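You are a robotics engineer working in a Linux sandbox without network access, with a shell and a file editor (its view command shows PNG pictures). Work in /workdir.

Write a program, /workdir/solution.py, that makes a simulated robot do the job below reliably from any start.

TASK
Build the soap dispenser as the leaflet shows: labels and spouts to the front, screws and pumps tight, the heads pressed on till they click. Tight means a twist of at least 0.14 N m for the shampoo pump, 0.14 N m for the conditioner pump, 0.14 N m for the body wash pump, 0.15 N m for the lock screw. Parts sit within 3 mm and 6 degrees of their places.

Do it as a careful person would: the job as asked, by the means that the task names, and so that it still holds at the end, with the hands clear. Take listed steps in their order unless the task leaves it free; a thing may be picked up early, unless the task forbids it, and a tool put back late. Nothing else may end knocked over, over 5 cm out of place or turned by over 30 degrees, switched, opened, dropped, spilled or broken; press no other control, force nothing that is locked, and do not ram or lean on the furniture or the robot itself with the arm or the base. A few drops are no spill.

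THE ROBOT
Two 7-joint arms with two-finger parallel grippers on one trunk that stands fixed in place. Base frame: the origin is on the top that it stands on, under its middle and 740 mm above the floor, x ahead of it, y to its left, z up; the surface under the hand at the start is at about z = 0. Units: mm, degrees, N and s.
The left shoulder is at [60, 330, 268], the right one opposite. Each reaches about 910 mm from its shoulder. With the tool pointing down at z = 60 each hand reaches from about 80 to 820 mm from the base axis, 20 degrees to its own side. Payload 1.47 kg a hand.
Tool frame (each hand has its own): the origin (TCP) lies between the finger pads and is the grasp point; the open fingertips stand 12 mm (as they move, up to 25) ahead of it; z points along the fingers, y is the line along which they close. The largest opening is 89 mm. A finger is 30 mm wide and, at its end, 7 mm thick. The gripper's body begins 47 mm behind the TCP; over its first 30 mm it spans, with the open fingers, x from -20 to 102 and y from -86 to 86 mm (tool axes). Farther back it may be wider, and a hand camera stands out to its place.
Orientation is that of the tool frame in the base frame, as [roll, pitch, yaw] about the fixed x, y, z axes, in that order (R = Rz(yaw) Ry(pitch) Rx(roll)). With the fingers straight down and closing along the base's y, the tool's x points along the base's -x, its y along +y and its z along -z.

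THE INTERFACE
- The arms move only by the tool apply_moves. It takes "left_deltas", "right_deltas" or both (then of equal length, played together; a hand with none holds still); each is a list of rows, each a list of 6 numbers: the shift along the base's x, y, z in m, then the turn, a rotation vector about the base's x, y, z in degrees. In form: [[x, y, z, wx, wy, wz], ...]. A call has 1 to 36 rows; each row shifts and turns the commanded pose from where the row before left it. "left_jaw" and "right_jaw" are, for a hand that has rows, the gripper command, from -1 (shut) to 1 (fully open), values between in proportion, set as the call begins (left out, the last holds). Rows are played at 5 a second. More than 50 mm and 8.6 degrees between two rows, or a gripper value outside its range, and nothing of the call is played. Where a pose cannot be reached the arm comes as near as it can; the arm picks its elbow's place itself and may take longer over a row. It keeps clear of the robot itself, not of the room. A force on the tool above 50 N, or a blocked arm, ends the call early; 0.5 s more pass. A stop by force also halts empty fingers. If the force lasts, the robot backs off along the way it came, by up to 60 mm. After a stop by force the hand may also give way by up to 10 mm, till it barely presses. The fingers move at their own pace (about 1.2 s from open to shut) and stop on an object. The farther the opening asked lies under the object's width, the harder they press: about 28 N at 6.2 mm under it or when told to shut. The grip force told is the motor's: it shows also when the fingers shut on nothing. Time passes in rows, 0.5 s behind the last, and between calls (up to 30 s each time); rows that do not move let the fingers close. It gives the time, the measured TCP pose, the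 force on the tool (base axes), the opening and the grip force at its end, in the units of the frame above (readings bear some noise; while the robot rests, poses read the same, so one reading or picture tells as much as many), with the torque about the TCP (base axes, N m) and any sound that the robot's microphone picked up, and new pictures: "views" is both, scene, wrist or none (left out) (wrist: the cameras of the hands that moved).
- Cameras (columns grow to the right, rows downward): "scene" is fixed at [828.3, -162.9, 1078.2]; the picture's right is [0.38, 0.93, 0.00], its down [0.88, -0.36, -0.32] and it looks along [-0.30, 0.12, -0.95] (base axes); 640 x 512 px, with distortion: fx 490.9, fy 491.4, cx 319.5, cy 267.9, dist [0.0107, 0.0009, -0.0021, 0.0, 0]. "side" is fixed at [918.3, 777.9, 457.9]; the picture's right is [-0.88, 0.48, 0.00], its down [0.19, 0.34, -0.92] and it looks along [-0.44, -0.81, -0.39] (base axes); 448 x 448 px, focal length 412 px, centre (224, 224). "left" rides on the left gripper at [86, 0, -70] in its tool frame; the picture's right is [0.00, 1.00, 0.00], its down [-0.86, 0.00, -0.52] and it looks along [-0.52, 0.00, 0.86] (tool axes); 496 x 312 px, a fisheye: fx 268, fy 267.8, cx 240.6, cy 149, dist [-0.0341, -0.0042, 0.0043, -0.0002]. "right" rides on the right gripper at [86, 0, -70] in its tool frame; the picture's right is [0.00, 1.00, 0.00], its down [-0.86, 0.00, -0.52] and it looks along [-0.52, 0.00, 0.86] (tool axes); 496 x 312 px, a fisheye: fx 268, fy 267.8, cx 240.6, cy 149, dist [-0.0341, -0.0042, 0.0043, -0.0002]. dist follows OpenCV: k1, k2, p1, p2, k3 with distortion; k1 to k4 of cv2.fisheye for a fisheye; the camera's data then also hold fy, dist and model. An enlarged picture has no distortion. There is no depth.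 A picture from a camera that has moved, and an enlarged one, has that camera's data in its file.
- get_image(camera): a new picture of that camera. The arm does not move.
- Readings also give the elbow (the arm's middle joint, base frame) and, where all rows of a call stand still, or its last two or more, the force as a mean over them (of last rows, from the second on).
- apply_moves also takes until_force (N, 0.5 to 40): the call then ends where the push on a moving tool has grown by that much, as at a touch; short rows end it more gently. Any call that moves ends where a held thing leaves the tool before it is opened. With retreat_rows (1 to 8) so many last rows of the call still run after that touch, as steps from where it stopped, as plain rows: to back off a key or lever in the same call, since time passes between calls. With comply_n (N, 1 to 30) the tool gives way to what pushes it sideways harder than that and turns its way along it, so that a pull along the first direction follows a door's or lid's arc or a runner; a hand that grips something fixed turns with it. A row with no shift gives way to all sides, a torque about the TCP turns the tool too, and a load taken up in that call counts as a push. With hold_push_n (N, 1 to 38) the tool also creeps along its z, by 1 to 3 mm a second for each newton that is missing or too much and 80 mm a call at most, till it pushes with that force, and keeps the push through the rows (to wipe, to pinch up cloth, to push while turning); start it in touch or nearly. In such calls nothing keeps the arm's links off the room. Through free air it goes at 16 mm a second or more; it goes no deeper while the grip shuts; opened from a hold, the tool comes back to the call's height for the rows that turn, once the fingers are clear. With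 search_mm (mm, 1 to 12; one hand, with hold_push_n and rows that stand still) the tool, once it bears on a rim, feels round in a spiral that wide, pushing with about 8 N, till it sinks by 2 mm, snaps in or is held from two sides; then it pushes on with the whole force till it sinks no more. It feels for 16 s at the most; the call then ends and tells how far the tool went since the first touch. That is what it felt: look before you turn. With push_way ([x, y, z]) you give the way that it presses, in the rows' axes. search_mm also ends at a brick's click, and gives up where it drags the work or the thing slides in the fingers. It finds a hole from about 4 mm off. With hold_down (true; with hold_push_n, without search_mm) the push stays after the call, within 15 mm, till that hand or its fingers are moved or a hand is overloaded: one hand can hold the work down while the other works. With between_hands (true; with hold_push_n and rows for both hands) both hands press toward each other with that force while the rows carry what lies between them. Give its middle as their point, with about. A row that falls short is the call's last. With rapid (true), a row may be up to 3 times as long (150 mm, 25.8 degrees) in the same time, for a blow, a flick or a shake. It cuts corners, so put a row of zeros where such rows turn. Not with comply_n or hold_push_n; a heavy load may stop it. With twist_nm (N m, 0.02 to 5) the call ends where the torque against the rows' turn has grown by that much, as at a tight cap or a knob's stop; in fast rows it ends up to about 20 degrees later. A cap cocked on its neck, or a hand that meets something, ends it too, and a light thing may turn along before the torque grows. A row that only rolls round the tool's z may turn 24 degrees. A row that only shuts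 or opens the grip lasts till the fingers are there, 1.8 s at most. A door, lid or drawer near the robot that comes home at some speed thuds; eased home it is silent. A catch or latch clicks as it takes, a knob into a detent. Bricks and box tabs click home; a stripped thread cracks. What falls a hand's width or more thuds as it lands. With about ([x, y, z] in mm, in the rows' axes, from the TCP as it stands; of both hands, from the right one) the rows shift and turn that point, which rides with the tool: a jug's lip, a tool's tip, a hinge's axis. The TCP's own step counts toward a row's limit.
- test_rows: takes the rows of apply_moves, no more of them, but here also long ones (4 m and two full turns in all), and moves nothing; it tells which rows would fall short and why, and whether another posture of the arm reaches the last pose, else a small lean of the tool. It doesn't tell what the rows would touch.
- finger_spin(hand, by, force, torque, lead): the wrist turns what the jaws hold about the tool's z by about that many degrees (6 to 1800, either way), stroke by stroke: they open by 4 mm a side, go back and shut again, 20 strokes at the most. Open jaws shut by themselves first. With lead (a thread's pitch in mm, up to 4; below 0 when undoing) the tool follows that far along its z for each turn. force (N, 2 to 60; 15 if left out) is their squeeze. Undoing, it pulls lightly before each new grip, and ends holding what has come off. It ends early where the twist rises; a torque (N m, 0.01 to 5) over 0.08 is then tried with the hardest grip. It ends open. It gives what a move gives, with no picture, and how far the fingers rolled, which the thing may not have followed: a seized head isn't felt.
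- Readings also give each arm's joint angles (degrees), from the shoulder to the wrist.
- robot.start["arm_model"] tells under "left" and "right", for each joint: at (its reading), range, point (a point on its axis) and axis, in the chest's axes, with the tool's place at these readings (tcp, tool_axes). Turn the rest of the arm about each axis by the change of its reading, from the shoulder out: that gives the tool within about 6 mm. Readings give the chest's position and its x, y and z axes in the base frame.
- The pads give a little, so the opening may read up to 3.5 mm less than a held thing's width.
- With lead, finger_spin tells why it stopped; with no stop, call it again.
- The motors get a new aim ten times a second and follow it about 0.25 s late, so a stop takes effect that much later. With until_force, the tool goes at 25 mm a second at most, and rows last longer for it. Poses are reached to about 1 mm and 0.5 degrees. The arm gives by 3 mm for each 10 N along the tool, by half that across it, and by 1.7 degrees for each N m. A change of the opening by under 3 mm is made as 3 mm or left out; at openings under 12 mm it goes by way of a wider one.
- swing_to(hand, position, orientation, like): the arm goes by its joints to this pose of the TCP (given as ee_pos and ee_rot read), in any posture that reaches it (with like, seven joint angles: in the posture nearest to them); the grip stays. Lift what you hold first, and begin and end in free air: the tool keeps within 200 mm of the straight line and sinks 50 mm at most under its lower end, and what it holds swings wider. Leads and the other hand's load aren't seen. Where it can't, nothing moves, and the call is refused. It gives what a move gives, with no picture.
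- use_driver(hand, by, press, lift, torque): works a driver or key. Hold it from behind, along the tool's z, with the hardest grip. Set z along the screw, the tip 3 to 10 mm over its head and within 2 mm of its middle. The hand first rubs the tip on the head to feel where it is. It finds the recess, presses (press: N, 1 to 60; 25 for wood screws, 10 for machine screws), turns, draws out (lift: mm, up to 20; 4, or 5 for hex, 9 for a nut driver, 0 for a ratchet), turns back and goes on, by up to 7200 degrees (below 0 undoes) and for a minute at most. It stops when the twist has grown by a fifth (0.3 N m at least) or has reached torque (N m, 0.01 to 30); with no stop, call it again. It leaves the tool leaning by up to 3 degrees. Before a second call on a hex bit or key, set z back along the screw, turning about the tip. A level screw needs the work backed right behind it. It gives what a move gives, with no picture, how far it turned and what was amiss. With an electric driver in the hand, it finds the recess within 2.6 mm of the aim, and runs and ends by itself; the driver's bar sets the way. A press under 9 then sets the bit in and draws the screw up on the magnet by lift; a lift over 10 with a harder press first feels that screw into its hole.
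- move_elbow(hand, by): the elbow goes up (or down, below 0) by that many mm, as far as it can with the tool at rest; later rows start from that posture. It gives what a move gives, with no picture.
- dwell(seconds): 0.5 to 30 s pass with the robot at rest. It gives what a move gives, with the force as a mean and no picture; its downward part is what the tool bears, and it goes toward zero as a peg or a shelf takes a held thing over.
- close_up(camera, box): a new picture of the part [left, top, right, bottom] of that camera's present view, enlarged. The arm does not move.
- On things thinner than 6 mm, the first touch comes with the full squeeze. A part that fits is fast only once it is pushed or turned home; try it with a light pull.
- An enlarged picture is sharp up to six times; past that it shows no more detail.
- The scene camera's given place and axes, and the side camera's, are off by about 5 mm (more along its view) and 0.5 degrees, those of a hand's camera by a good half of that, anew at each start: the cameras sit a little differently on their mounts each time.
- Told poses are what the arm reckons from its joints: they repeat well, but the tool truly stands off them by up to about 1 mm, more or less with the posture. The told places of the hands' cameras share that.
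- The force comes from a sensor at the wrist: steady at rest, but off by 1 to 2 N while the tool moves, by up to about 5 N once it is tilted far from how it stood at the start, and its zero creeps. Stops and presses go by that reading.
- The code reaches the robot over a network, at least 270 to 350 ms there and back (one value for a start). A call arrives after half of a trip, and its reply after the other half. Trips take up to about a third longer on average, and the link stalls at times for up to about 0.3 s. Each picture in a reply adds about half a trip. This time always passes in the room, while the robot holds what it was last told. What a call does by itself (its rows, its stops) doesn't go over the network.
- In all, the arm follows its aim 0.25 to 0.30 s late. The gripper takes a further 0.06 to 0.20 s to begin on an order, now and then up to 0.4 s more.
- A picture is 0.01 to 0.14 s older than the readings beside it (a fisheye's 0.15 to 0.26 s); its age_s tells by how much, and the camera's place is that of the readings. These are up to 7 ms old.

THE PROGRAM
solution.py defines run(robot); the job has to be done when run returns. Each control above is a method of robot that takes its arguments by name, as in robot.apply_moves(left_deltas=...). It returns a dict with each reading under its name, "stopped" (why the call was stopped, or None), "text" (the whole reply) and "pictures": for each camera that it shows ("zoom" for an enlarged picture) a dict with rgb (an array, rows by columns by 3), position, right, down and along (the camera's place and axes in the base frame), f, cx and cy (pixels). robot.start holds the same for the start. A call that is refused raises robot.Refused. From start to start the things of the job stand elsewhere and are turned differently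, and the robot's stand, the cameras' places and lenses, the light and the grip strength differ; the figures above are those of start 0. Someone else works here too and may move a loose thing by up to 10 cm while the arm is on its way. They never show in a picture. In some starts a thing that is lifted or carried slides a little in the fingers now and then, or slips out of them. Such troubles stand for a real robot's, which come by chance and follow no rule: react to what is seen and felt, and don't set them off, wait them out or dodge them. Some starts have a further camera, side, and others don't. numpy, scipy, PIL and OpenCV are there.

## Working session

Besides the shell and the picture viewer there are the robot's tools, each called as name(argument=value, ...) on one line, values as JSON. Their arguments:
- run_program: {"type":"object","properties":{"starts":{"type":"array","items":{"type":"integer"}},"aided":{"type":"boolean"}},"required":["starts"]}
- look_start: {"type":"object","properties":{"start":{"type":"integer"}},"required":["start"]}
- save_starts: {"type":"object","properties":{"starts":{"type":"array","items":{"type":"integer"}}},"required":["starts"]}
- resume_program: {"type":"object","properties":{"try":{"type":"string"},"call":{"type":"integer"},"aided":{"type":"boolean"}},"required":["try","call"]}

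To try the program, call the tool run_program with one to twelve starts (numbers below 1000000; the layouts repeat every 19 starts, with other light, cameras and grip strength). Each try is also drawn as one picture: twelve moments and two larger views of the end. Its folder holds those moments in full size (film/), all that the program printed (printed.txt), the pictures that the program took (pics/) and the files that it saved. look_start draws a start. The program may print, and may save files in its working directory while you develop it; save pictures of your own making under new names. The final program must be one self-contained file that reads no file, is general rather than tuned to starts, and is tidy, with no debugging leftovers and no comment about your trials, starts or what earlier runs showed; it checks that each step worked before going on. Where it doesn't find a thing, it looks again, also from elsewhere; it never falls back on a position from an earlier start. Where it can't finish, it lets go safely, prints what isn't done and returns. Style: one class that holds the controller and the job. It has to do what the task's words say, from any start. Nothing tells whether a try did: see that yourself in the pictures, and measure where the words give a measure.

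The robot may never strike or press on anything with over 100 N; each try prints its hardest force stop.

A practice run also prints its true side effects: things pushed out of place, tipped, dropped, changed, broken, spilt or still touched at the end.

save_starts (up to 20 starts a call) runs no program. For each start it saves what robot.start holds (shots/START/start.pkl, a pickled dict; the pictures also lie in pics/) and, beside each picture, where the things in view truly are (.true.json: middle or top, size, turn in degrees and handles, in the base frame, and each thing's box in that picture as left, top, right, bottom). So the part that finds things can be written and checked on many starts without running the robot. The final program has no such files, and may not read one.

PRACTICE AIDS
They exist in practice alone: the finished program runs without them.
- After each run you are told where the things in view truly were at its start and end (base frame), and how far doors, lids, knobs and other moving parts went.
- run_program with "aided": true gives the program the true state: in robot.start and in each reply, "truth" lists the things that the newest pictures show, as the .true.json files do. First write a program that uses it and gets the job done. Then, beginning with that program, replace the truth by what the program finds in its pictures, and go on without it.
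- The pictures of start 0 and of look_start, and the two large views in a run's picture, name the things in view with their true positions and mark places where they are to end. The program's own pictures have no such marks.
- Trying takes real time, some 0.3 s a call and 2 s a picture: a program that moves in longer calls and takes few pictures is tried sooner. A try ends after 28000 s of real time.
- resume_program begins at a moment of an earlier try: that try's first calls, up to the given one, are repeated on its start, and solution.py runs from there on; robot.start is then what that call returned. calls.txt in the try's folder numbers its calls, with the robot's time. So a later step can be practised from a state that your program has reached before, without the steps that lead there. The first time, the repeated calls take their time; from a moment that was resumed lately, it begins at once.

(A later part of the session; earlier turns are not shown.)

```bash
cd /workdir; for n in 228 230 233 234 235 236 237 238 242 243 244 246; do echo == $n; grep -n -E "FIRST SEAT|seated yoke|short yoke|END" runs/024_start$n/log.txt | cut -c1-260; grep -E "fit[0-9]+ stand" runs/024_start$n/log.txt | tail -1 | cut -c1-120; done; echo; awk '/STEP the yoke/{f=1} f' runs/024_start237/log.txt | cut -c1-200 | head -120
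```

```text
== 228
189:[102 1220] short yoke [0. 0.] 7.4
195:[105 1231] seated yoke 0.84 [-0.33 -0.17 -0.2   0.    0.   -0.01]
196:[105 1231] FIRST SEAT {'name': 'bottle yoke', 'centre': [477.0, 5.0, 118.0], 'size': [228.0, 40.0, 6.0], 'yaw': 102.0, 'tilt': 0, 'foot_top_z': [115.0, 121.0]}
[97 1173]   fit25 stand [496.39   9.53   0.   102.04   0.  ] d [-0.07  0.17  0.    0.    0.   -0.1 ] score 0.72
== 230
[130 1474]   fit33 stand [488.14  -3.74   0.    22.28   0.  ] d [0.17 0.23 0.   0.   0.   0.01] score 0.75
== 233
197:[115 1247] short yoke [0. 0.] 7.1
202:[118 1257] seated yoke 0.88 [ 0.56 -0.74 -0.05  0.    0.   -0.22]
203:[118 1257] FIRST SEAT {'name': 'bottle yoke', 'centre': [498.0, -11.0, 118.0], 'size': [228.0, 40.0, 6.0], 'yaw': 97.0, 'tilt': 0, 'foot_top_z': [115.0, 121.0]}
[110 1201]   fit26 stand [477.78 -13.98   0.   -83.19   0.  ] d [-0.37 -0.13  0.    0.    0.    0.05] score 0.73
== 234
189:[102 1273] short yoke [0. 0.] 6.5
194:[105 1284] seated yoke 0.83 [-0.82 -0.65  0.14  0.    0.   -0.15]
195:[105 1284] FIRST SEAT {'name': 'bottle yoke', 'centre': [520.0, -8.0, 118.0], 'size': [228.0, 40.0, 6.0], 'yaw': 110.0, 'tilt': 0, 'foot_top_z': [115.0, 121.0]}
279:[163 2485] short yoke [0. 0.] -0.8
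283:[166 2494] seated yoke 0.89 [ 1.08  0.07  0.44  0.    0.   -0.04]
284:[166 2494] END t554 {'name': 'bottle yoke', 'centre': [519.0, -8.0, 118.0], 'size': [228.0, 40.0, 6.0], 'yaw': 110.0, 'tilt': 0, 'foot_top_z': [115.0, 121.0]}
[158 2438]   fit34 stand [536.74  -0.99   0.   110.31   0.  ] d [-0.09  0.08  0.    0.    0.   -0.01] score 0.70
== 235
206:[106 1303] short yoke [0. 0.] 6.8
213:[109 1314] seated yoke 0.84 [ 0.78 -0.1   0.41  0.    0.    0.13]
214:[109 1314] FIRST SEAT {'name': 'bottle yoke', 'centre': [512.0, -55.0, 118.0], 'size': [228.0, 40.0, 6.0], 'yaw': -155.0, 'tilt': 0, 'foot_top_z': [115.0, 121.0]}
[100 1242]   fit25 stand [ 502.02  -37.62    0.   -154.96    0.  ] d [ 0.37 -0.34  0.    0.    0.   -0.1 ] score 0.70
== 236
198:[108 1314] short yoke [0. 0.] 6.8
204:[111 1329] seated yoke 0.84 [0.52 0.19 0.39 0.   0.   0.44]
205:[111 1329] FIRST SEAT {'name': 'bottle yoke', 'centre': [473.0, 39.0, 118.0], 'size': [228.0, 40.0, 6.0], 'yaw': -35.0, 'tilt': 0, 'foot_top_z': [115.0, 121.0]}
[102 1252]   fit25 stand [484.88  54.     0.   144.94   0.  ] d [ 0.19 -0.09  0.    0.    0.   -0.06] score 0.76
== 237
220:[125 1373] short yoke [0. 0.] 2.1
232:[128 1389] seated yoke 0.78 [-0.7  -2.84  0.31  0.    0.   -0.12]
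233:[128 1389] FIRST SEAT {'name': 'bottle yoke', 'centre': [550.0, 11.0, 118.0], 'size': [228.0, 40.0, 6.0], 'yaw': -27.0, 'tilt': 0, 'foot_top_z': [115.0, 121.0]}
[120 1323]   fit26 stand [560.19  32.24   0.   153.22   0.  ] d [0.32 0.04 0.   0.   0.   0.02] score 0.70
== 238
192:[106 1287] short yoke [0. 0.] 7.1
198:[109 1297] seated yoke 0.89 [-0.24 -0.72  0.11  0.    0.   -0.21]
199:[109 1297] FIRST SEAT {'name': 'bottle yoke', 'centre': [577.0, -79.0, 118.0], 'size': [228.0, 40.0, 6.0], 'yaw': -83.0, 'tilt': 0, 'foot_top_z': [115.0, 121.0]}
[101 1237]   fit25 stand [557.68 -81.4    0.   -82.44   0.  ] d [-0.01 -0.04  0.    0.    0.   -0.02] score 0.82
== 242
204:[108 1279] short yoke [-1.3  0. ] 7.0
209:[111 1290] seated yoke 0.9 [-0.13  1.33 -0.18  0.    0.    0.06]
210:[111 1290] FIRST SEAT {'name': 'bottle yoke', 'centre': [413.0, -15.0, 118.0], 'size': [228.0, 40.0, 6.0], 'yaw': -151.0, 'tilt': 0, 'foot_top_z': [115.0, 121.0]}
[97 1193]   fit25 stand [423.02 -33.92   0.    28.75   0.  ] d [-0.01  0.17  0.    0.    0.    0.  ] score 0.72
== 243
332:[197 2032] short yoke [0. 0.] -0.5
336:[200 2044] seated yoke 0.85 [-0.6  -1.66  0.11  0.    0.   -0.04]
337:[200 2044] END t560 {'name': 'bottle yoke', 'centre': [512.0, -121.0, 118.0], 'size': [228.0, 40.0, 6.0], 'yaw': 145.0, 'tilt': 0, 'foot_top_z': [115.0, 121.0]}
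[192 1969]   fit41 stand [ 524.73 -103.54    0.    144.38    0.  ] d [ 0.01  0.02  0.    0.    0.   -0.05] score 0.71
== 244
190:[104 1267] short yoke [0. 0.] 5.8
195:[107 1278] seated yoke 0.82 [ 1.07  0.95  0.11  0.    0.   -0.53]
196:[107 1278] FIRST SEAT {'name': 'bottle yoke', 'centre': [555.0, 44.0, 118.0], 'size': [228.0, 40.0, 6.0], 'yaw': 75.0, 'tilt': 0, 'foot_top_z': [115.0, 121.0]}
260:[158 2378] short yoke [0. 0.] 6.7
[99 1214]   fit25 stand [ 535.17   50.56    0.   -105.      0.  ] d [ 0.01 -0.13  0.    0.    0.    0.13] score 0.72
== 246
189:[104 1221] short yoke [0. 0.] 7.3
194:[107 1233] seated yoke 0.9 [ 0.08 -0.38 -0.02  0.    0.    0.39]
195:[107 1233] FIRST SEAT {'name': 'bottle yoke', 'centre': [548.0, -107.0, 118.0], 'size': [228.0, 40.0, 6.0], 'yaw': -148.0, 'tilt': 0, 'foot_top_z': [115.0, 121.0]}
[99 1169]   fit25 stand [ 558.81 -124.18    0.     31.54    0.  ] d [-0.03 -0.22  0.    0.    0.   -0.08] score 0.67

[91 1173] STEP the yoke t294
[91 1173] PLAN yoke right w40 take 0.3 lean 0 wound 84 cost 0.1 
[92 1183]     r 20 {'right_jaw': 0.12359550561797761} t301 [ 550.9 -265.9   67.5] y92 l0.3 F [ 0.1 -0.4  0.2] T [0.07 0.02 0.  ] gap 50.4 0.1 J [-39, 27, 48, 121, -29, 44, -64]  
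[93 1185]   fit21 yoke [ 550.7  -265.13   14.    -88.05    0.  ] d [-0.18 -0.37  0.    0.    0.    0.  ] score 0.91
[94 1188]     r 3  t303 [ 550.6 -266.    49.9] y92 l0.4 F [-0.3 -0.2 -0.1] T [ 0.05 -0.04  0.01] gap 50.4 0.0 J [-37, 29, 46, 121, -32, 42, -62]  
[95 1191]     r 5 {'until_force': 6} t305 [ 550.1 -266.2   33.3] y92 l0.3 F [ 0.  -0.1 -0.1] T [0.02 0.   0.  ] gap 50.4 0.2 J [-35, 31, 44, 121, -34, 41, -61]  
[96 1194]     r 4 {'until_force': 3} t307 [ 550.5 -266.4   30. ] y92 l0.3 F [-0.2 -0.1  0. ] T [ 0.01 -0.03  0.01] gap 50.4 0.1 J [-35, 32, 43, 121, -34, 40, -61]  
[97 1200]     r 3 {'right_jaw': -1.0} t309 [ 550.6 -266.4   30.3] y92 l0.3 F [ 0.1  0.  -0.2] T [-0.04 -0.02  0.  ] gap 39.6 27.6 J [-35, 31, 43, 121, -34, 40, -61]  
[98 1204]       TRUE bottle yoke [551.0, -266.0, 18.0] 92.0 tilt 1
[98 1204]     r 4 {'until_force': 7} t310 [ 550.3 -266.1   50.7] y92 l0.3 F [-0.2 -0.3 -0.2] T [ 0.05 -0.02  0.01] gap 40.1 0.0 J [-37, 29, 46, 122, -31, 42, -62]  
[99 1208]       TRUE bottle yoke [551.0, -266.0, 17.0] 92.0 tilt 0
[99 1208]     r move_elbow {'hand': 'right', 'by': 100} t312 [ 550.6 -266.2   50. ] y92 l0.3 F [ 0.1 -0.3 -0.1] T [0.06 0.02 0.01] gap 0.0 22.7 J [-16, 22, 24, 123, -15, 38, -74]  
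[100 1210]     r 21  t313 [ 551.1 -265.9   61.2] y92 l0.5 F [-0.2 -0.3  0.7] T [ 0.06 -0.03  0.  ] gap 0.0 23.0 J [-16, 21, 24, 122, -14, 39, -74] stopped in row 1 ( 
[100 1210]       TEXT stopped in row 1 (right hand): the held thing left the tool; the commanded pose is now the measured one
[100 1210] FAILED the yoke the yoke slipped out of the fingers
[102 1215]     r dwell {'seconds': 0.5} t315 [ 551.2 -265.7   60.9] y92 l0.4 F [ 0.  -0.2  0. ] T [0.03 0.   0.  ] gap 0.0 22.4 J [-16, 21, 24, 122, -14, 39, -74]  
[102 1215]       TEXT 
[103 1219]     r 3 {'right_jaw': -0.6853932584269663} t317 [ 551.2 -265.6   60.8] y92 l0.3 F [ 0.  -0.2 -0.1] T [0.04 0.   0.01] gap 13.9 0.1 J [-16, 21, 24, 122, -14, 39, -74]  
[104 1222]     r 6 {'until_force': 8} t319 [ 550.7 -265.9   86.5] y92 l0.4 F [-0.3 -0.2 -0.4] T [ 0.04 -0.02  0.01] gap 13.9 0.0 J [-17, 18, 26, 122, -12, 43, -76]  
[105 1231]     r 20  t324 [ 330.3 -540.   330.8] y-38 l0.2 F [-0.2 -0.4 -0.1] T [ 0.06 -0.03  0.01] gap 13.9 0.1 J [-48, -27, 8, 125, 3, 81, -3]  
[108 1242] find yoke [ 551.07 -264.96   14.    -87.54    0.  ] [0.73 0.72 0.54 0.53]
[108 1242] PLAN yoke right w40 take 0.3 lean 0 wound 85 cost 0.1 
[109 1258]     r 22 {'right_jaw': 0.12359550561797761} t335 [ 550.6 -264.7   68.7] y92 l0.3 F [-0.3 -0.4  0. ] T [ 0.05 -0.04  0.  ] gap 49.9 0.0 J [-15, 20, 23, 122, -12, 40, -76]  
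[110 1261]   fit22 yoke [ 550.58 -265.07   14.     92.47    0.  ] d [-0.1   0.5  -0.    0.    0.    0.01] score 0.91
[111 1264]     r 2  t338 [ 550.7 -264.8   50. ] y93 l0.2 F [-0.1 -0.1  0.1] T [ 0.04 -0.01  0.02] gap 49.9 0.1 J [-14, 22, 22, 122, -13, 38, -76]  
[112 1267]     r 5 {'until_force': 6} t339 [ 550.7 -265.6   32.8] y93 l0.2 F [ 0.  -0.1  0. ] T [0.02 0.01 0.01] gap 49.9 0.1 J [-13, 24, 21, 122, -15, 36, -75]  
[113 1271]     r 4 {'until_force': 3} t341 [ 550.5 -265.5   30.3] y93 l0.2 F [-0.2 -0.3 -0.1] T [ 0.05 -0.02  0.01] gap 49.9 0.1 J [-15, 25, 23, 122, -16, 36, -74]  
[114 1277]     r 3 {'right_jaw': -1.0} t343 [ 550.3 -265.4   30.1] y93 l0.2 F [-0.4 -0.4 -0.1] T [ 0.03 -0.03  0.  ] gap 40.1 27.8 J [-15, 25, 23, 122, -16, 36, -74]  
[115 1282]       TRUE bottle yoke [551.0, -266.0, 37.0] 92.0 tilt 0
[115 1282]     r 5 {'until_force': 7} t345 [ 550.2 -265.6   49.7] y93 l0.2 F [-0.2 -0.2 -1.2] T [ 0.03 -0.03  0.02] gap 40.1 27.4 J [-16, 22, 24, 122, -15, 38, -75]  
[116 1297]       TRUE bottle yoke [551.0, 14.0, 170.0] -27.0 tilt 0
[116 1297]     r 21  t350 [550.4  14.9 186.6] y-26 l0.2 F [ 0.  -0.5 -1.1] T [0.07 0.   0.01] gap 40.1 27.4 J [20, 28, 19, 88, -10, 66, 68]  
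[117 1300]       TRUE bottle yoke [551.0, 15.0, 170.0] -27.0 tilt 0
[117 1302] slid yoke [ 1.15  0.17 -4.22 -0.01 -0.77  0.12] 0.3203500690375315 0.8996498908967742
[117 1302] moved 4.5
[117 1302]   fit23 held yoke [550.82  15.39 166.89 -26.45   0.02] d [ 1.15  0.17 -4.22 -0.01 -0.77  0.12] score 0.90
[117 1303]   fit24 stand [560.49  32.13   0.   153.2    0.  ] d [-0.73  0.42  0.    0.    0.   -0.01] score 0.73
[118 1316]       TRUE bottle yoke [552.0, 14.0, 153.0] -27.0 tilt 0
[118 1316]     r 3  t356 [551.4  14.3 169.7] y-27 l0.2 F [-0.2 -0.4 -1. ] T [ 0.07 -0.02  0.02] gap 40.1 27.3 J [21, 29, 18, 89, -10, 64, 68]  
[119 1320]       TRUE bottle yoke [553.0, 14.0, 143.0] -27.0 tilt 0
[119 1320]     r 3 {'until_force': 4.0} t357 [551.5  14.2 160.1] y-27 l0.2 F [-0.3 -0.3 -1. ] T [ 0.04 -0.06  0.02] gap 40.1 27.9 J [21, 30, 18, 90, -10, 62, 68]  
[120 1323] moved 0.1
[120 1323]   fit25 held yoke [551.98  14.55 140.14 -26.9    0.04] d [-0.02  0.03  0.01  0.    0.01  0.03] score 0.91
[120 1323]   fit26 stand [560.19  32.24   0.   153.22   0.  ] d [0.32 0.04 0.   0.   0.   0.02] score 0.70
[121 1332]       TRUE bottle yoke [549.0, 9.0, 148.0] -27.0 tilt 20
[121 1332]     r 7  t361 [545.1   3.9 163.4] y-27 l20.2 F [ 0.3 -0.1 -0.9] T [0.   0.05 0.03] gap 40.1 27.5 J [9, 17, 24, 114, 6, 33, 54]  
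[122 1340]       TRUE bottle yoke [549.0, 9.0, 139.0] -27.0 tilt 20
[122 1340]     r 10 {'until_force': 3} t364 [545.3   3.6 155.3] y-27 l20.2 F [ 0.4 -0.2 -0.9] T [0.01 0.07 0.04] gap 40.1 27.4 J [9, 18, 24, 115, 6, 32, 54]  
[122 1340] dipped yoke -1 0 0.2
[123 1346]       TRUE shampoo flask [608.0, -14.0, 73.0] 153.0 tilt 1
[123 1346]       TRUE bottle yoke [552.0, 14.0, 140.0] -27.0 tilt 20
[123 1346]     r 8 {'until_force': 8} t366 [547.7   8.9 155.6] y-27 l20.2 F [ 0.  -0.6 -0.8] T [0.03 0.01 0.02] gap 40.1 27.3 J [10, 19, 24, 113, 5, 32, 54]  
[124 1359]       TRUE shampoo flask [607.0, -15.0, 73.0] 153.0 tilt 0
[124 1359]       TRUE bottle yoke [552.0, 15.0, 135.0] -27.0 tilt 1
[124 1359]     r 12 {'until_force': 4} t370 [550.7  15.6 152. ] y-27 l0.5 F [-0.1 -0.4 -1. ] T [ 0.04 -0.01  0.02] gap 40.1 27.5 J [21, 30, 17, 91, -10, 60, 68]  
[125 1373]       TRUE bottle yoke [551.0, 14.0, 120.0] -27.0 tilt 0
[125 1373]     r 14 {'until_force': 5} t373 [549.9  14.8 137.3] y-27 l0.1 F [ 0.5 -0.5  2.6] T [ 0.03 -0.05  0.03] gap 40.1 27.8 J [20, 31, 19, 92, -11, 59, 69]  
[125 1373] short yoke [0. 0.] 2.1
[126 1380]       TRUE shampoo flask [606.0, -16.0, 74.0] 153.0 tilt 2
[126 1380]       TRUE body wash flask [495.0, 40.0, 74.0] 153.0 tilt 2
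[126 1380]       TRUE conditioner flask [550.0, 11.0, 74.0] 153.0 tilt 3
[126 1380]       TRUE bottle yoke [549.0, 10.0, 118.0] -27.0 tilt 3
[126 1380]     r 3 {'right_jaw': 0.12359550561797761} t375 [549.5  14.7 135.8] y-27 l0.1 F [ 0.3 -0.5  2.8] T [ 0.03 -0.04  0.03] gap 49.7 0.4 J [20, 31, 19, 92, -11, 59, 69]  
[127 1385]       TRUE shampoo flask [607.0, -16.0, 73.0] 153.0 tilt 1
[127 1385]       TRUE body wash flask [496.0, 41.0, 73.0] 153.0 tilt 1
[127 1385]       TRUE conditioner flask [551.0, 13.0, 74.0] 153.0 tilt 1
[127 1385]       TRUE bottle yoke [550.0, 11.0, 118.0] -27.0 tilt 0
[127 1385]     r 4  t377 [549.3  14.6 179.1] y-27 l0.1 F [-0.1 -0.5 -0.2] T [ 0.07 -0.01  0.02] gap 49.7 0.0 J [20, 28, 20, 89, -10, 65, 68]  
[128 1389]   fit27 yoke [549.27  12.16 115.31 -26.9    0.  ] d [-0.7  -2.84  0.31  0.    0.   -0.12] score 0.78
[128 1389] seated yoke 0.78 [-0.7  -2.84  0.31  0.    0.   -0.12]
[128 1389] FIRST SEAT {'name': 'bottle yoke', 'centre': [550.0, 11.0, 118.0], 'size': [228.0, 40.0, 6.0], 'yaw': -27.0, 'tilt': 0, 'foot_top_z': [115.0, 121.0]}
[128 1390] STEP the yoke t377
[128 1391] PLAN yoke left w40 take 1.7 lean 0 wound 6 cost 0.0 
[129 1402]     r 19  t383 [ 330.  -540.4  329.8] y-38 l0.1 F [ 0.1 -0.1  0. ] T [0.03 0.01 0.01] gap 49.7 0.0 J [-14, -28, -19, 125, -9, 82, 9]  
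[130 1414]     l 19 {'left_jaw': 0.12359550561797761} t389 [552.1  14.3 169.1] y-27 l0.3 F [-0.3 -0.3  0. ] T [ 0.04 -0.03 -0.04] gap 50.4 0.1 J [10, 27, 28, 93, -14, 63, 15]  
[131 1418]   fit28 yoke [549.58  11.08 115.   -27.02   0.  ] d [ 0.07 -3.67 -0.    0.    0.   -0.24] score 0.80
[132 1422]     l 2  t391 [549.4  11.6 150.9] y-27 l0.4 F [-0.2 -0.2  0.4] T [ 0.02 -0.02 -0.04] gap 50.4 0.1 J [10, 28, 28, 95, -14, 60, 15]  
[133 1426]     l 5 {'until_force': 6} t393 [549.1  11.4 134. ] y-27 l0.4 F [-0.4 -0.3  0.4] T [ 0.04 -0.05 -0.03] gap 50.4 0.1 J [10, 30, 27, 96, -15, 58, 16]  
[134 1429]     l 5 {'until_force': 3} t395 [549.2  11.5 130.9] y-27 l0.4 F [ 0.  -0.1  0.4] T [ 0.01  0.02 -0.03] gap 50.4 0.0 J [10, 30, 27, 96, -15, 57, 16]  
[135 1435]       TRUE conditioner flask [550.0, 12.0, 74.0] 153.0 tilt 2
[135 1435]     l 3 {'left_jaw': -1.0} t397 [549.3  11.5 131.1] y-27 l0.4 F [-0.1 -0.1  0.5] T [ 0.    0.01 -0.04] gap 46.1 26.6 J [10, 30, 27, 96, -15, 57, 16]  
[135 1435] FAILED the yoke the fingers did not close on the yoke
[137 1444]     r dwell {'seconds': 0.5} t398 [ 329.9 -540.6  329.9] y-38 l0.1 F [-0.1 -0.1  0. ] T [ 0.01 -0.01  0.01] gap 49.7 0.0 J [-14, -28, -19, 125, -9, 82, 9]  
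[137 1444]       TEXT 
[138 1449]       TRUE conditioner flask [551.0, 13.0, 73.0] 153.0 tilt 1
[138 1449]     l 3 {'left_jaw': 0.2584269662921348} t400 [549.3  11.5 131.1] y-27 l0.4 F [ 0.  -0.1  0.2] T [ 0.    0.02 -0.04] gap 55.7 0.0 J [10, 30, 27, 96, -15, 57, 16]  
[139 1452]     l 5 {'until_force': 8} t402 [549.5  11.9 156.3] y-27 l0.4 F [-0.2 -0.1  0.2] T [ 0.02 -0.02 -0.04] gap 55.7 0.1 J [10, 28, 28, 95, -14, 61, 15]  
[140 1460]     l 18  t407 [330.4 539.7 330.1] y38 l0.1 F [-0.1 -0.2 -0.1] T [ 0.02  0.   -0.04] gap 55.7 0.0 J [-29, -27, -7, 126, -3, 81, 3]  
[143 1488] find yoke [518.44   3.42   0.   153.01   0.  ] [0.45 0.31 0.3  0.28]
[143 1525] find yoke [574.77  62.31   0.   153.2    0.  ] [0.52 0.46 0.46 0.46]
[143 1559] find yoke [499.48  41.19 136.   153.57   0.  ] [0.45 0.42 0.35 0.  ]
[146 1616] find yoke [574.78  62.32   0.   153.17   0.  ] [0.52 0.45 0.31 0.31]
[146 1663] find yoke [574.77  62.32   0.   153.2    0.  ] [0.52 0.52 0.46 0.46]
[146 1701] find yoke [574.78  62.32   0.   153.17   0.  ] [0.52 0.44 0.41 0.35]
[147 1743]     l 18  t449 [579.6  26.3 172.1] y-82 l0.2 F [-0.1  0.2  0.1] T [-0.04 -0.01 -0.04] gap 55.7 0.1 J [13, 30, 23, 88, -12, 65, -44]  
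[149 1756]     l 17  t454 [605.5  78.3 142.4] y28 l0.2 F [-0.5 -0.2  0.1] T [ 0.01 -0.05 -0.04] gap 55.7 0.1 J [20, 30, 6, 91, -3, 59, 54]  
[150 1896] examined [577.24  70.58  -1.58 152.97  15.6 ] 0.66
[150 1896]   fit29 examined [577.01  70.59  -1.4  152.82  15.01] d [ 1.74 -6.19 -3.32 -0.01 -0.23 -0.42] score 0.63
[150 1897] FAILED the yoke there is no way to free the yoke
[152 1949]     r dwell {'seconds': 0.5} t487 [ 329.9 -540.6  329.7] y-38 l0.1 F [ 0.3 -0.2  0.1] T [0.05 0.05 0.01] gap 49.7 0.1 J [-14, -28, -19, 125, -9, 82, 9]  
[152 1949]       TEXT 
[153 1952]     l 5 {'until_force': 8} t489 [606.   78.4 168.5] y28 l0.3 F [-0.1 -0.5  0.2] T [ 0.07  0.   -0.03] gap 55.7 0.0 J [20, 28, 6, 89, -3, 63, 54]  
[154 1961]     l 17  t493 [329.7 540.1 330.2] y38 l0.2 F [-0.2 -0.2  0.4] T [ 0.02  0.   -0.02] gap 55.7 0.1 J [-8, -30, -23, 125, -11, 82, 12]  
[157 1971] find yoke [513.14   6.07   0.   153.03   0.  ] [0.45 0.45 0.31 0.29]
[157 1989] find yoke [346.66 192.41   0.    86.07   0.  ] [0.62 0.52 0.46 0.46]
[157 2017] find yoke [578.04  69.58  -1.58 153.07  15.6 ] [0.45 0.45 0.42 0.34]
[160 2065] find yoke [346.6  191.55   0.    86.08   0.  ] [0.61 0.45 0.3  0.3 ]
[160 2090] find yoke [346.45 189.38   0.    86.08   0.  ] [0.62 0.61 0.52 0.46]
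[160 2112] find yoke [346.6  191.55   0.    86.08   0.  ] [0.61 0.44 0.42 0.35]
[161 2137]     l 18  t530 [352.7 157.4 188.3] y-81 l0.1 F [-0.1  0.   0. ] T [ 0.    0.   -0.04] gap 55.7 0.0 J [40, -23, -9, 146, -4, 57, -47]  
[163 2146]     l 17  t534 [376.8 209.7 117.5] y29 l0.1 F [-0.5 -0.3  0.1] T [ 0.05 -0.06 -0.04] gap 55.7 0.2 J [20, -15, 1, 152, 0, 43, 50]  
[164 2471] examined [343.33 193.08   9.9   86.01   1.08] 0.49
[164 2471]   fit30 examined [343.01 193.     8.76  86.1    1.86] d [-0.19  3.68 -7.29  0.    4.14  0.01] score 0.43
[164 2480] FAILED the yoke there is no way to free the yoke
[165 2523] STEP the yoke t534
[166 2528]     l 12  t569 [329.5 540.3 330.3] y38 l0.3 F [-0.4  0.   0. ] T [ 0.01 -0.04 -0.04] gap 55.7 0.0 J [1, -32, -29, 125, -15, 83, 16]  
[169 2542] find yoke [518.36   3.46   0.   153.02   0.  ] [0.45 0.42 0.3  0.3 ]
[169 2558] find yoke [574.77  62.31   0.   153.2    0.  ] [0.52 0.46 0.46 0.45]
[169 2579] find yoke [499.53  41.19 136.   153.55   0.  ] [0.44 0.42 0.42 0.35]
[172 2611] find yoke [574.78  62.32   0.   153.17   0.  ] [0.52 0.45 0.31 0.3 ]
```

```bash
cd /workdir; sed -n 1,60p src/e_robot.py; sed -n 330,920p src/e_robot.py
```

```text
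# ---------------------------------------------------------------- the controller and the job

ATTEMPTS, ROUNDS = 3, 3   # attempts at a step in a row, and how often it comes up
PATIENCE = 1000.0         # the seconds that may go into failed attempts in all
CRUISE = 140.0            # the hands cross the table above the tallest loose part
SURE, CLEAR = 0.45, 0.68  # the agreement at which a fit counts, and at which one view is enough
TIGHT, FIRM = 0.24, 0.18  # the twist that screws and pumps get, and the least that will do, N m
DRIFT = 0.3               # how far the tool swerves outward for each mm that the arm gives under a push
DOWN = [0, 0, -1]

# Heights in the stand's frame: a screw's tip and a pump's foot as they meet the thread, and tight.
SCREW_SET, SCREW_TIGHT = 109.5, 103.0
PUMP_SET, PUMP_TIGHT = 27.0, 18.5
SCREW_LEAD, PUMP_LEAD = 1.0, 3.0
SOCKET, RECESS = 10.0, 4.0  # how deep a stem goes into its head, and the key into a screw
SWING = 76.0  # a stroke of the key: a sixth of a turn to drop in, and the rest to turn the screw

# Places to try round a seat, the likeliest first: a camera tells less along its view (x) than across.
PECKS = sorted(((i + j / 2, 0.87 * j, 0) for i, j in product(range(-5, 6), repeat=2)),
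               key=lambda spot: math.hypot(spot[0] + 0.35, 1.5 * spot[1]))[:42]

# Grip: the part's pose in the tool's frame. It came from origin and goes to place: a pose in the
# frame of the target that it is mounted on or, with no target, a pose at which it is set aside.
Load = namedtuple("Load", "hand name grip width origin target place")

# A stroke of the tool with this opening that moves a hemmed-in part; it should then lie at the pose.
Stroke = namedtuple("Stroke", "cost hand opening start end pose")

# The steps of one stage may be done in any order.
Step = namedtuple("Step", "stage what part action")


class Failed(Exception):
    """A step did not work."""


class Stuck(Failed):
    """A step did not work, though all things are where they are known to be."""


class Builder:
    def __init__(self, robot):
        self.robot = robot
        self.state = robot.start
        self.lenses = robot.start["pictures"]
        self.mounts = {camera: np.eye(4) for camera in ("scene", *SIDES)}
        self.tools = {hand: self.reading(hand) for hand in SIDES}  # steadier than single readings
        self.tint = None
        self.places = {}   # the pose of every known thing that is not in a hand or on the stand
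        self.mounted = {}  # the poses of the mounted parts in the stand's frame
        self.load = None
        self.clicked = False
        self.wasted = 0.0

    # ---- moving

    def call(self, control, **arguments):
        reply = getattr(self.robot, control)(**arguments)
            if name in FIXTURES:
                pose, score = fit(views, model, frame, (4, 4, 9, 0, 0, 1.5), step=2.0)
                pose = flat(*pose[:2, 3], 0, yaw_of(pose))
            elif upright(part.posture):
                pose, score = fit(views, model, frame, (4.5, 4.5, 0, 0, 0, 4 * bool(part.period)), step=1.5)
            else:
                pose, score = fit(views, model, frame @ part.posture, (6, 6, 0, 0, 6, 5), step=1.5, pivot=frame)
            if part.colour:
                score *= min(1, colour_share(views, part, pose, self.tint) / 0.3)
            fits.append((pose, score * self.vacant(name, pose)))
        self.note("find", name, fits)
        return best_of(fits)

    def vacant(self, name, pose):
        """Whether no other thing of its like is known to lie at this pose."""
        like = FIXTURES if name in FIXTURES else ("stand", *LONG_PARTS)
        return name not in like or all(apart(self.places[other], pose) > (150 if name in FIXTURES else 30)
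                                       for other in like if other != name and other in self.places)

    def locate(self, views, name):
        """Finds a thing in the views, first on the trays; tells whether it did."""
        searches = [] if name in FIXTURES else [(PARTS[name], self.area(*TRAYS, margin=0))]
        searches += [(parts[name], TABLE) for parts in (PARTS, FALLEN) if name in parts]
        pose, score = None, 0
        for part, area in searches:
            if score < CLEAR and (found := self.find(views, name, part, area))[1] > score + 0.04:
                pose, score = found
        if score > SURE:
            self.places[name] = pose
        return score > SURE

    def seek(self, views, name):
        """Finds a thing in the views or else with the hand cameras."""
        if not self.locate(views, name) and not self.locate(self.scout(((330, 690), (-540, 540))), name):
            raise Failed(f"the {name} is not to be found")

    def survey(self):
        """Finds everything but the screws, and how the cameras sit."""
        views = self.overview()
        for name in FIXTURES:
            self.seek(views, name)
        self.calibrate("scene", FIXTURES, [views], (9, 9, 9, 0, 0, 1))
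        rough, self.tint = self.places["stand"], table_tint(views, self.places["stand"])
        for hand in SIDES:
            stand = self.places["stand"]
            close = [self.look_from(hand, bearing(hand, stand) + spin, 40, height, STAND, stand, 10)
                     for spin, height in ((-115, 175), (-40, 215), (40, 165), (115, 190))]
            self.places["stand"] = fit(close, STAND, stand, (24, 24, 0, 0, 0, 3), step=3.0)[0]
            self.calibrate(hand, ["stand"], [[view] for view in close], (13, 13, 9, 0, 0, 3))
        correction = self.places["stand"] @ inv(rough)
        for view in views:
            view["pose"] = correction @ view["pose"]
        self.mounts["scene"] = inv(views[0]["told"]) @ views[0]["pose"]
        for name in TRAYS:
            self.places[name] = correction @ self.places[name]
        for name in PARTS:
            if name not in FIXTURES:
                self.seek(views, name)

    def calibrate(self, camera, names, groups, widest):
        """Finds how a camera sits from things on the table; each group of views is from one place."""
        for spans, step in ((widest, 2.0), ((4, 4, 4, 0, 0, 1), 1.0), ((2, 2, 2, 0, 0, 0.5), 1.0)):
            sightings = []
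            for name in names:
                model, seen = model_of(name), []
                for views in groups:
                    pose = fit(views, model, self.places[name], spans, step=step)[0]
                    view = max(views, key=lambda each: len(visible_edges(each, model, pose, 8.0)[0]))
                    seen.append((view, refine(views, model, pose, pose, (2, 2, 2, 1, 1, 1))))
                sightings.append((model, seen))
            self.mounts[camera], poses = calibrate(sightings)
            self.places.update(zip(names, poses))
            for view in sum(groups, []):
                view["pose"] = view["told"] @ self.mounts[camera]
        scores = [agreement(views, STAND, self.places["stand"]) for views in groups]
        self.note("calibrated", camera, self.mounts[camera], self.places["stand"], scores)
        if min(scores) < SURE:
            raise Failed(f"the {camera} camera does not show the stand where it was")

    def note(self, *arguments):
        pass

    def find_screws(self):
        """Finds the screws that are not yet mounted, standing or lying."""
        for name in SCREWS:
            self.places.pop(name, None)
        missing, found = [name for name in SCREWS if name not in self.mounted], []
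        block, area = apply(self.places["pump tray"], [*BLOCK, 17]), self.area(*FIXTURES, margin=45)
        from_above = partial(self.scout, self.area(*TRAYS, margin=0))
        for views, reach in ((self.overview, 70), (self.overview, 1000), (from_above, 70), (from_above, 1000)):
            spots = dark_spots(views(), area, block, reach, self.world(), self.tint)
            for spot in spots[(np.abs(apply(inv(self.places["stand"]), spots))[:, :2] > (112, 56)).any(1)][:5]:
                if all(apart(shift(*spot), pose @ shift(z=12)) > 15 for pose in found):
                    pose, score = self.inspect(spot)
                    if score > SURE:
                        found.append(pose)
                    self.places.update(zip(missing, sorted(found, key=lean_of)))
                    if len(found) == len(missing):
                        return
        raise Failed("a screw is not to be found")

    def inspect(self, spot):
        """The pose of a screw on the floor near a spot as seen from two sides, and how well it is borne out."""
        spot = shift(*spot[:2], TRAY_FLOOR * self.on_tray(spot))
        hand = self.nearer_hand(shift(y=100) @ spot)
        views = [self.look_from(hand, bearing(hand, spot) + spin, 10, 75, (rod(60, 0, 26),), spot, 4)
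                 for spin in (-60, 60)]
        if apart(spot, self.places["pump tray"]) < 170:
            self.measure(views, "pump tray", (4, 4, 0, 0, 0, 0.3))
        pose, score = fit_screw(views, spot, self.world())
        self.note("inspect", pose, score)
        return pose, score

    def view_round(self, name, pose):
        """A part's pose near this one as seen from two sides, and how well it is borne out."""
        model, others, is_round = model_of(name), self.world(name), HANDLING[kind_of(name)].period == 30
        if upright(pose):
            pivot = flat(*apply(pose, [0, 0, model[-1].high]), yaw_of(pose))
            tilt, spin, slack, starts = 3, 5 * (not is_round), 4, [pose]
            if name in LONG_PARTS:  # it may lie on something
                starts = [stepped(pose, pivot, (0, 0, *step, 0)) for step in product((0, 16), (0, -15, 15), (0, -6, 6))]
        else:
            pivot = flat(*apply(pose @ inv(LYING[kind_of(name)]), [0, 0, 20]), heading(pose[:, 2]))
            tilt, spin, slack, starts = 6, 5, 4 * (not is_round), [pose]
            if not is_round:  # a flask may lie on an edge, or the other way round
                starts = [pose @ shift(z=52.7) @ turn(x=flip) @ turn(z=roll) @ shift(z=-52.7)
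                          for flip in (0, 180) for roll in (0, -12, 12)]
        hand, top = self.nearer_hand(pivot), apply(pose, surface(model))[:, 2].max()
        views = [self.look_from(hand, bearing(hand, pivot) + side, 35, top + 75, model, pose, 20) for side in (-55, 55)]
        fits = []
        for start in starts:
            near = fit(views, model, start, (12, 12, 12, 0, tilt, spin), others, 2.0, pivot)[0]
            near = refine(views, model, near, pivot, (2, 2, 2, slack, 4, spin), others)
            fits.append((near, agreement(views, model, near, others)))
            if upright(pose) and fits[-1][1] > CLEAR + 0.1:
                break
        return best_of(fits)

    def examine(self, name):
        """Measures a part from two sides, in case it is higher, lower or more aslant than was thought."""
        pose = self.places[name]
        if name in SCREWS and pose[2, 3] < 50:
            pose, score = self.inspect(apply(self.places.pop(name), [0, 0, 12]))
        else:
            pose, score = self.view_round(name, pose)
            self.note("examined", name, pose, score)
            if lean_of(pose) < 1.5:
                pose = flat(*pose[:2, 3], max(pose[2, 3], TRAY_FLOOR * self.on_tray(pose[:3, 3])), yaw_of(pose))
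        if score < SURE:
            raise Failed(f"the {name} is not where it should be")
        self.places[name] = pose

    def find_again(self, name):
        """Measures a part that may have moved."""
        if name in LONG_PARTS:  # moved along itself, it would look much the same from near by
            self.seek(self.overview(), name)
        self.examine(name)

    def face_front(self, name):
        """Turns a flask's known pose so that its front is the side with the label."""
        hand = self.nearer_hand(self.places[name])
        *faces, last = sorted(turned(self.places[name], 90), key=lambda pose: pose[0, 1])
        for pose in faces:
            view = self.look_from(hand, yaw_of(pose) - 90, 45, 185, FLASK, pose, 10)
            pose, score = fit([view], FLASK, pose, (8, 8, 0, 0, 0, 4), self.world(name))
            if score < SURE:
                raise Failed(f"the {name} is not where it was")
            if shows_label(view, pose):
                break
        else:
            pose = last
        self.places[name] = pose

    def measure(self, views, name, spans):
        """Corrects a thing's known pose if the views show it near there; tells how well they do."""
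        model, names = self.looks(name)
        others = self.world(*names) + ([self.held()] if self.load else [])
        pose, score = fit(views, model, self.pose_of(name), spans, others, max(1.0, max(spans[:3]) / 7))
        if score > SURE and name in self.mounted:
            self.mounted[name] = inv(self.places["stand"]) @ pose
        elif score > SURE:
            self.places[name] = pose
        return score

    def expect(self, views, name, spans):
        if self.measure(views, name, spans) < SURE:
            raise Failed(f"the {name} is not where it should be")

    def check_load(self, view, widely):
        """Measures how the held part sits in the fingers, where it may have slid."""
        hand, name, grip, width = self.load[:4]
        if name == "key":  # its handle is too round for a fit: see gauge_key
            return
        model, pose, others = model_of(name), self.tools[hand] @ grip, self.world()
        pads = flat(*apply(self.tools[hand], [0, 0, fingertip(width) - 5]), tool_yaw(self.tools[hand]))
        if kind_of(name) == "head" and not widely:  # it may turn between the pads, which only a close view shows
            pose = fit([view], model, pose, (0.5, 0.5, 0, 0, 0, 25), others)[0]
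        snug = (1.0, 0.5, 0.15, 0.4, 0.6, 0.5)
        pose, score = fit([view], model, pose, snug, others, pivot=pads)
        steps = [(0, 0, z, 0, tilt, 0) for z in (0, -12, -24) for tilt in (0, -12, 12)] if widely else [np.zeros(6)]
        loose = (2, 0.4, 6, 0.3, 6, 0.3)
        slid, better = best_of(fit([view], model, stepped(pose, pads, step), loose, others, 1.2, pads)
                               for step in steps)
        if name not in SCREWS and better > max(score + 0.08, CLEAR) and differ(pose, slid, 1.5, 2.5):
            self.note("slid", name, inv(pose) @ slid, score, better)
            pose, score = slid, better
        # Most parts sit in the fingers just as they were measured before, unless they clearly moved.
        moved = np.linalg.norm(apply(pose - self.tools[hand] @ grip, surface(model)), axis=1).max()
        self.note("moved", round(moved, 1))
        if score > SURE and (moved > 2.8 or name in SCREWS):
            self.settle(pose)

    # ---- planning

    def reliefs(self, without=None):
        return [relief(self.obstacles(without), margin) for margin in (0.4, 3.5, 55)]

    def strains(self, name, options, poses, reliefs, above=0):
        """For each hand and hold, the least strain with the part at or above one of the poses, and that pose."""
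        rise, lift = HANDLING[kind_of(name)].depth + 35 - above, shift(z=above)
< truncated lines 281-393 >
...efs(name), self.places[name], self.nearer_hand(self.places["pump tray"])
        for spin, distance, aside in product(range(0, 181, 15), (15, 30, 45), (0, -1, 1, -2, 2)):
            frame = flat(*(pose @ inv(LYING["screw"]))[:3, 3], yaw_of(self.places["pump tray"]) + spin)
            if ground(reliefs[0], apply(frame, [[x, 0, 0] for x in range(distance + 5)])).max() > frame[2, 3] + 1:
                continue
            rear = apply(inv(frame) @ pose, surface(SCREW))[:, 0].min() - 5
            ways = []
            for gap, side, way, pitch, roll in product((14, 28), (-1, 1), (-1, 1), (0, 15, 30), (0, 15)):
                finger = turn(x=-roll * side) @ grasp((0, -side * (gap + 7) / 2, 0), 90 - 90 * way, -way * pitch,
                                                      gap, way * CORNER)
                start, end = (frame @ shift(rear + x, aside, 8.4) @ finger for x in (-3, distance))
                ways.append((sum(strain(hand, tool, gap, 30, reliefs) for tool in (start, end)), gap, start, end))
            cost, *way = min(ways, key=lambda each: each[0])
            pushed = shift(*distance * frame[:3, 0]) @ pose
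            if cost < np.inf:
                cost += min(self.ease(name, pushed, reliefs), 20) - distance / 30 + abs(aside) / 4
                yield Stroke(cost, hand, *way, pushed)

    def pulls(self, name):
        """The strokes that pull the yoke with a corner of the shut fingers in one of its holes."""
        reliefs, pose, hooks = self.reliefs(name), self.places[name], []
        for hand, hole, yaw, pitch in product(SIDES, (0, -1, 1), range(0, 360, 30), (-40, -28, 28, 40)):
            tool = grasp(apply(pose, [hole * POCKET_PITCH, 0, 0]) + [0, 0, 7.4], yaw, pitch, 0,
                         np.sign(pitch) * (2 - CORNER))
            hooks.append((strain(hand, tool, 0, 30, reliefs) + 5 * abs(hole), hand, tool))
        hooks.sort(key=lambda hook: hook[0])
        points = apply(pose, surface(YOKE))
        level = np.maximum(points[:, 2], ground(reliefs[0], points)) + 1.5
        for way, distance in product(np.insert(COMPASS, 2, 0, 1), (20, 30, 40, 55, 75)):
            if any((ground(reliefs[0], points + gone * way) > level).any() for gone in range(4, distance + 4, 4)):
                continue
            floor, pull = ground(reliefs[0], points + distance * way).max(), shift(*(distance + 4) * way)
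            short, pulled = (flat(*(pose[:3, 3] + gone * way)[:2], floor, yaw_of(pose))
                             for gone in (distance - 7, distance))
            ease = max(self.ease(name, each, reliefs, MAKESHIFT) for each in (short, pulled)) + floor / 2
            # Pulled the way that it leans, the fingers' corner meets the hole with its steep side.
            for cost, hand, tool in [hook for hook in hooks if hook[2][:3, 2] @ way < 0.1][:8]:
                cost += strain(hand, pull @ tool, 0, 30, reliefs) + min(ease + distance / 40, 30 - distance / 10)
                yield Stroke(cost, hand, 0, tool, pull @ tool, pulled)

    def shove(self, name):
        """Moves a hemmed-in part over the floor to where it can be gripped."""
        strokes = [each for each in (self.pulls if name == "yoke" else self.pushes)(name) if each.cost < np.inf]
        if not strokes:
            raise Failed(f"there is no way to free the {name}")
        hand, opening, start, end, pose = min(strokes, key=lambda stroke: stroke.cost)[1:]
        self.note("shove", min(each.cost for each in strokes), hand, opening, start, end)
        self.travel(hand, shift(z=35) @ start, opening)
        if self.lower(hand, start, 3, step=3, beyond=0) < 3:
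            self.move(hand, shift(z=self.tools[hand][2, 3] - start[2, 3]) @ end, step=3, until_force=8)
        self.rise(hand, 30)
        self.places[name] = pose
        self.find_again(name)

    def tool_for(self, pose):
        """The tool's pose that brings the held part to this pose."""
        return pose @ inv(self.load.grip)

    def held(self):
        return model_of(self.load.name), self.tools[self.load.hand] @ self.load.grip

    def settle(self, pose):
        """Corrects the grip: the held part is at this pose."""
        self.load = self.load._replace(grip=inv(self.tools[self.load.hand]) @ pose)

    def destination(self):
        return self.pose_of(self.load.target) @ self.load.place if self.load.target else self.load.place

    def let_go(self):
        """Opens the hand that holds a part and takes it up; tells which hand that is."""
        hand, width, self.load = self.load.hand, self.load.width, None
        self.jaws(hand, opening_for(width))
        self.rise(hand, 45)
        return hand

    def set_down(self, place):
        """Stands or lays the held part on a free place, or puts it back into its holder."""
        hand, name, depth = self.load.hand, self.load.name, self.sunk(place)
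        self.travel(hand, self.tool_for(shift(z=depth + 40) @ place))
        self.check_load(self.look(hand, self.held(), margin=15), widely=True)
        self.reach(hand, self.tool_for(shift(z=depth + 8) @ place), step=10, rest=0)
        if not self.peck_in(self.tool_for(shift(z=-2) @ place), max(6, depth / 2) + 2):
            raise Failed(f"the {name} met something as it was set down")
        self.places[name] = place
        self.let_go()

    def align(self, depth):
        """Brings the held part close over its seat; gives the tool's pose for that seat."""
        hand, target = self.load.hand, self.load.target
        self.travel(hand, self.tool_for(shift(z=depth + 35) @ self.destination()))
        view = self.look(hand, self.held(), (STAND, self.places["stand"]), margin=12)
        self.check_load(view, widely=True)
        self.expect([view], "stand", (6, 6, 0, 0, 0, 2))
        goal = self.tool_for(self.destination())
        self.reach(hand, shift(z=depth + 30) @ goal, shift(z=depth + 14) @ goal, step=10, rest=0)
        if self.lower(hand, shift(z=min(depth + 4, 26)) @ goal, step=5, beyond=0) > 4:
            raise Stuck(f"the {self.load.name} met something over its place")
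        view = self.look(hand, self.held(), (model_of(self.load.name), self.destination()), margin=14)
        self.check_load(view, widely=False)
        self.measure([view], target, (1.5, 1.5, 0, 0, 0, 0.5 if target == "stand" else 0))
        return self.tool_for(self.destination())

    def peck_in(self, goal, within, tries=len(PECKS)):
        """Lowers the held part till the tool is this near its goal, trying round about where it catches."""
        centre, spots, catch = np.zeros(3), PECKS[:tries], -np.inf
        while spots:
            spot = centre + 0.9 * np.array(spots.pop(0))
            short = self.peck(self.load.hand, goal, spot, 1.8 * (catch > 0))
            self.note("short", self.load.name, spot[:2], round(short, 1))
            if short < within:
                return True
            if short < catch - 3:  # through one hole and on the rim of the next
                centre, spots = spot, PECKS[1:tries]
            catch = short if catch < 0 else min(catch, short)
        return False

    def drop_in(self, goal, within):
        """Pecks a screw in. If it catches too high it has slid down, which the camera takes for a shift its way."""
        hand, post = self.load.hand, POST_TOP - SCREW_SET
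        short = self.peck(hand, goal, (0, 0, 0), 0)
        self.note("short", self.load.name, np.zeros(2), round(short, 1))
        if short < within:
            return True
        slide = short - post if short < post + YOKE[0].high - 1 else short - post - YOKE[0].high
        if slide > 1:
            sight = (self.held()[1] - self.tools[hand] @ CAMERA)[:3, 3]
            self.settle(shift(*-slide * sight / sight[2]) @ self.held()[1])
        self.rise(hand, 1.8, step=3)
        return self.peck_in(self.tool_for(self.destination()), within)

    def rub_in(self, goal, within):
        """Lowers the held part till the tool is this near its goal, feeling round under a push where it catches."""
        hand, depth = self.load.hand, HANDLING[kind_of(self.load.name)].depth
        for spin in (0, -1, 1):
            aim = self.tool_for(goal @ self.load.grip @ turn(z=spin))
            self.move(hand, shift(z=depth + 3) @ aim, step=3, rest=1)
            if self.lower(hand, aim, 3, step=1.0) > within:
                self.play(hand, np.zeros((3, 6)), hold_push_n=8, search_mm=3, push_way=DOWN)
            self.note("short", self.load.name, np.array([spin, 0.0]), round(self.reading(hand)[2, 3] - goal[2, 3], 1))
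            if self.reading(hand)[2, 3] - goal[2, 3] < within:
                return True
            self.rise(hand, 8, step=3)
        return False

    def slip_on(self, goal, drop):
        """Feels how high a held head stands beside its socket, then for where it drops lower than that."""
        rim = self.peck(self.load.hand, goal, (0, 5.5, 0), 0)
        self.note("rim", round(rim, 1))
        self.rise(self.load.hand, 3, step=3)
        return self.peck_in(goal, rim - drop)

    def draw_in(self, push, force, hinge, tilt):
        """Draws the held part against a side of its seat and tilts it about a hinge in its own frame."""
        hand = self.load.hand
        self.move(hand, shift(*push) @ self.tools[hand], step=1.0, until_force=force)
        level = stepped(self.tools[hand], self.held()[1] @ hinge, (0, 0, 0, *tilt))
        return any(self.move(hand, level, rate=2, until_force=4) for _ in range(2))

    def tip_in(self, goal, within):
        """Dips one edge or corner of the held part into its seat, draws it against the sides and lays it flat."""
        hand, name, grip, width = self.load[:4]
        (angle, edge, way, slope, end), reliefs = TIPPING[name], self.reliefs()
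        rim = goal @ grip @ shift(z=HANDLING[name].depth)
        lengthwise, crosswise = rim[:3, 0], rim[:3, 1]

        def tipped(side, along, height):
            return self.tool_for(rim @ shift(end + along - slope, side * (edge + 4 * way), height)
                                 @ turn(x=-side * angle) @ turn(y=slope) @ shift(-end, -side * edge))

        def effort(side):
            tool = tipped(side, 0, 4)
            return (min(strain(hand, tool, round(width), 5, reliefs), 50)
                    + np.linalg.norm(arm_line(hand, tool)[0] - shoulder(hand)) / 200)

        side = min((-1, 1), key=effort)
        corner = shift(end, side * edge)
        for along, past in ((0, 2.7), (-1.3, 3.3), (1.3, 3.3), (-2.6, 4), (2.6, 4), (0, 4.5)):
            self.move(hand, tipped(side, along, 4), step=3)
            short = self.lower(hand, tipped(side, along, -4.5), 3, step=1.0, beyond=0)
            self.note("dipped", name, side, along, round(short, 1))
            inside = short < 2.3
            if inside and slope:
                inside = self.draw_in((slope + past - along) * lengthwise, 2.5, corner, (0, -slope, 0))
                along = (self.held()[1] - rim)[:3, 3] @ lengthwise - 0.5
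            if inside and self.draw_in(-side * way * (3.2 + past) * crosswise, 8, corner, (side * angle, 0, 0)):
                short = self.lower(hand, shift(*along * lengthwise) @ goal, 5)
                self.note("short", name, np.array([along, 0.0]), round(short, 1))
                if short < within:
                    return True
            self.rise(hand, rim[2, 3] + 3 - apply(self.held()[1], surface(model_of(name)))[:, 2].min(), step=3)
        return False

    def insert(self, depth):
        """Brings the held part into its seat, which it enters by this depth."""
        kind = kind_of(self.load.name)
        way_in = {"grid": self.tip_in, "yoke": self.tip_in, "flask": self.rub_in, "screw": self.drop_in,
                  "head": self.slip_on}.get(kind, self.peck_in)
        if not way_in(self.align(depth), HANDLING[kind].within):
            raise Stuck(f"the {self.load.name} does not go into its place")

    def fetch(self, name, target, seat):
        """Gets a part into a hand in a grip that takes it to its seat."""
        for _ in range(5):
            if not self.load:
                if kind_of(name) == "flask" and upright(self.places[name]):
                    self.face_front(name)
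                self.take(name, target, seat)
            if self.load.target:
                return
            self.set_down(self.load.place)
        raise Failed(f"the {name} does not come into the right grip")

    def release(self):
        """Leaves the held part in its seat; tells which hand held it."""
        self.mounted[self.load.name] = inv(self.places["stand"]) @ self.destination()
        return self.let_go()

    def confirm(self, hand, name):
        """Makes sure that a part sits in its seat."""
        seat, kind = self.mounted[name], kind_of(name)
        view = self.look(hand, (model_of(name), self.pose_of(name)), margin=10)
        spin = 0 if HANDLING[kind].period == 30 else 45 if kind == "head" else 3
        score = self.measure([view], name, (3, 3, 2, 0, 0, spin))
        self.note("seated", name, round(score, 2), inv(seat) @ self.mounted[name])
        if score < SURE + 0.1 or differ(self.mounted[name], seat, 6, 6):
            self.places[name] = self.places["stand"] @ self.mounted.pop(name)
            self.examine(name)
            if differ(self.places[name], self.places["stand"] @ seat, 4.5, 6):
                raise Stuck(f"the {name} does not sit in its place")
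            del self.places[name]
        self.mounted[name] = seat

    # ---- the steps

    def mount(self, name, seat, target="stand"):
        """Puts a part into its seat, a pose in the target's frame."""
        self.fetch(name, target, seat)
        self.insert(HANDLING[kind_of(name)].depth)
        self.confirm(self.release(), name)

    def set_screw(self, name):
        """Puts a screw into the free post that is farther from the screws' tray."""
        if not self.load and name not in self.places:
            self.find_screws()
        seats = [shift(side * POST_X, 0, SCREW_SET - POST_TOP) for side in (-1, 1)]
        seat = max((seat for seat in seats if all(apart(self.mounted["yoke"] @ seat, self.mounted[screw]) > 20
                                                  for screw in SCREWS if screw in self.mounted)),
                   key=lambda seat: self.remoteness(self.pose_of("yoke") @ seat))
        self.mount(name, seat, "yoke")

    def spin(self, hand, left):
        """Turns a pump that has so far left to go, gently at first; tells whether it resists the twist."""
        stopped = self.call("finger_spin", hand=hand, by=1150, lead=float(np.clip(left / 3, 0.1, PUMP_LEAD)),
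                            force=15 if left > PUMP_LEAD else 60, torque=TIGHT)["stopped"] or ""
        self.tools[hand] = self.reading(hand)
        reached = re.search(r"about ([\d.]+) N m", stopped)
        return float(reached[1]) >= FIRM if reached else "torque asked" in stopped

    def wring(self, hand, left):
```

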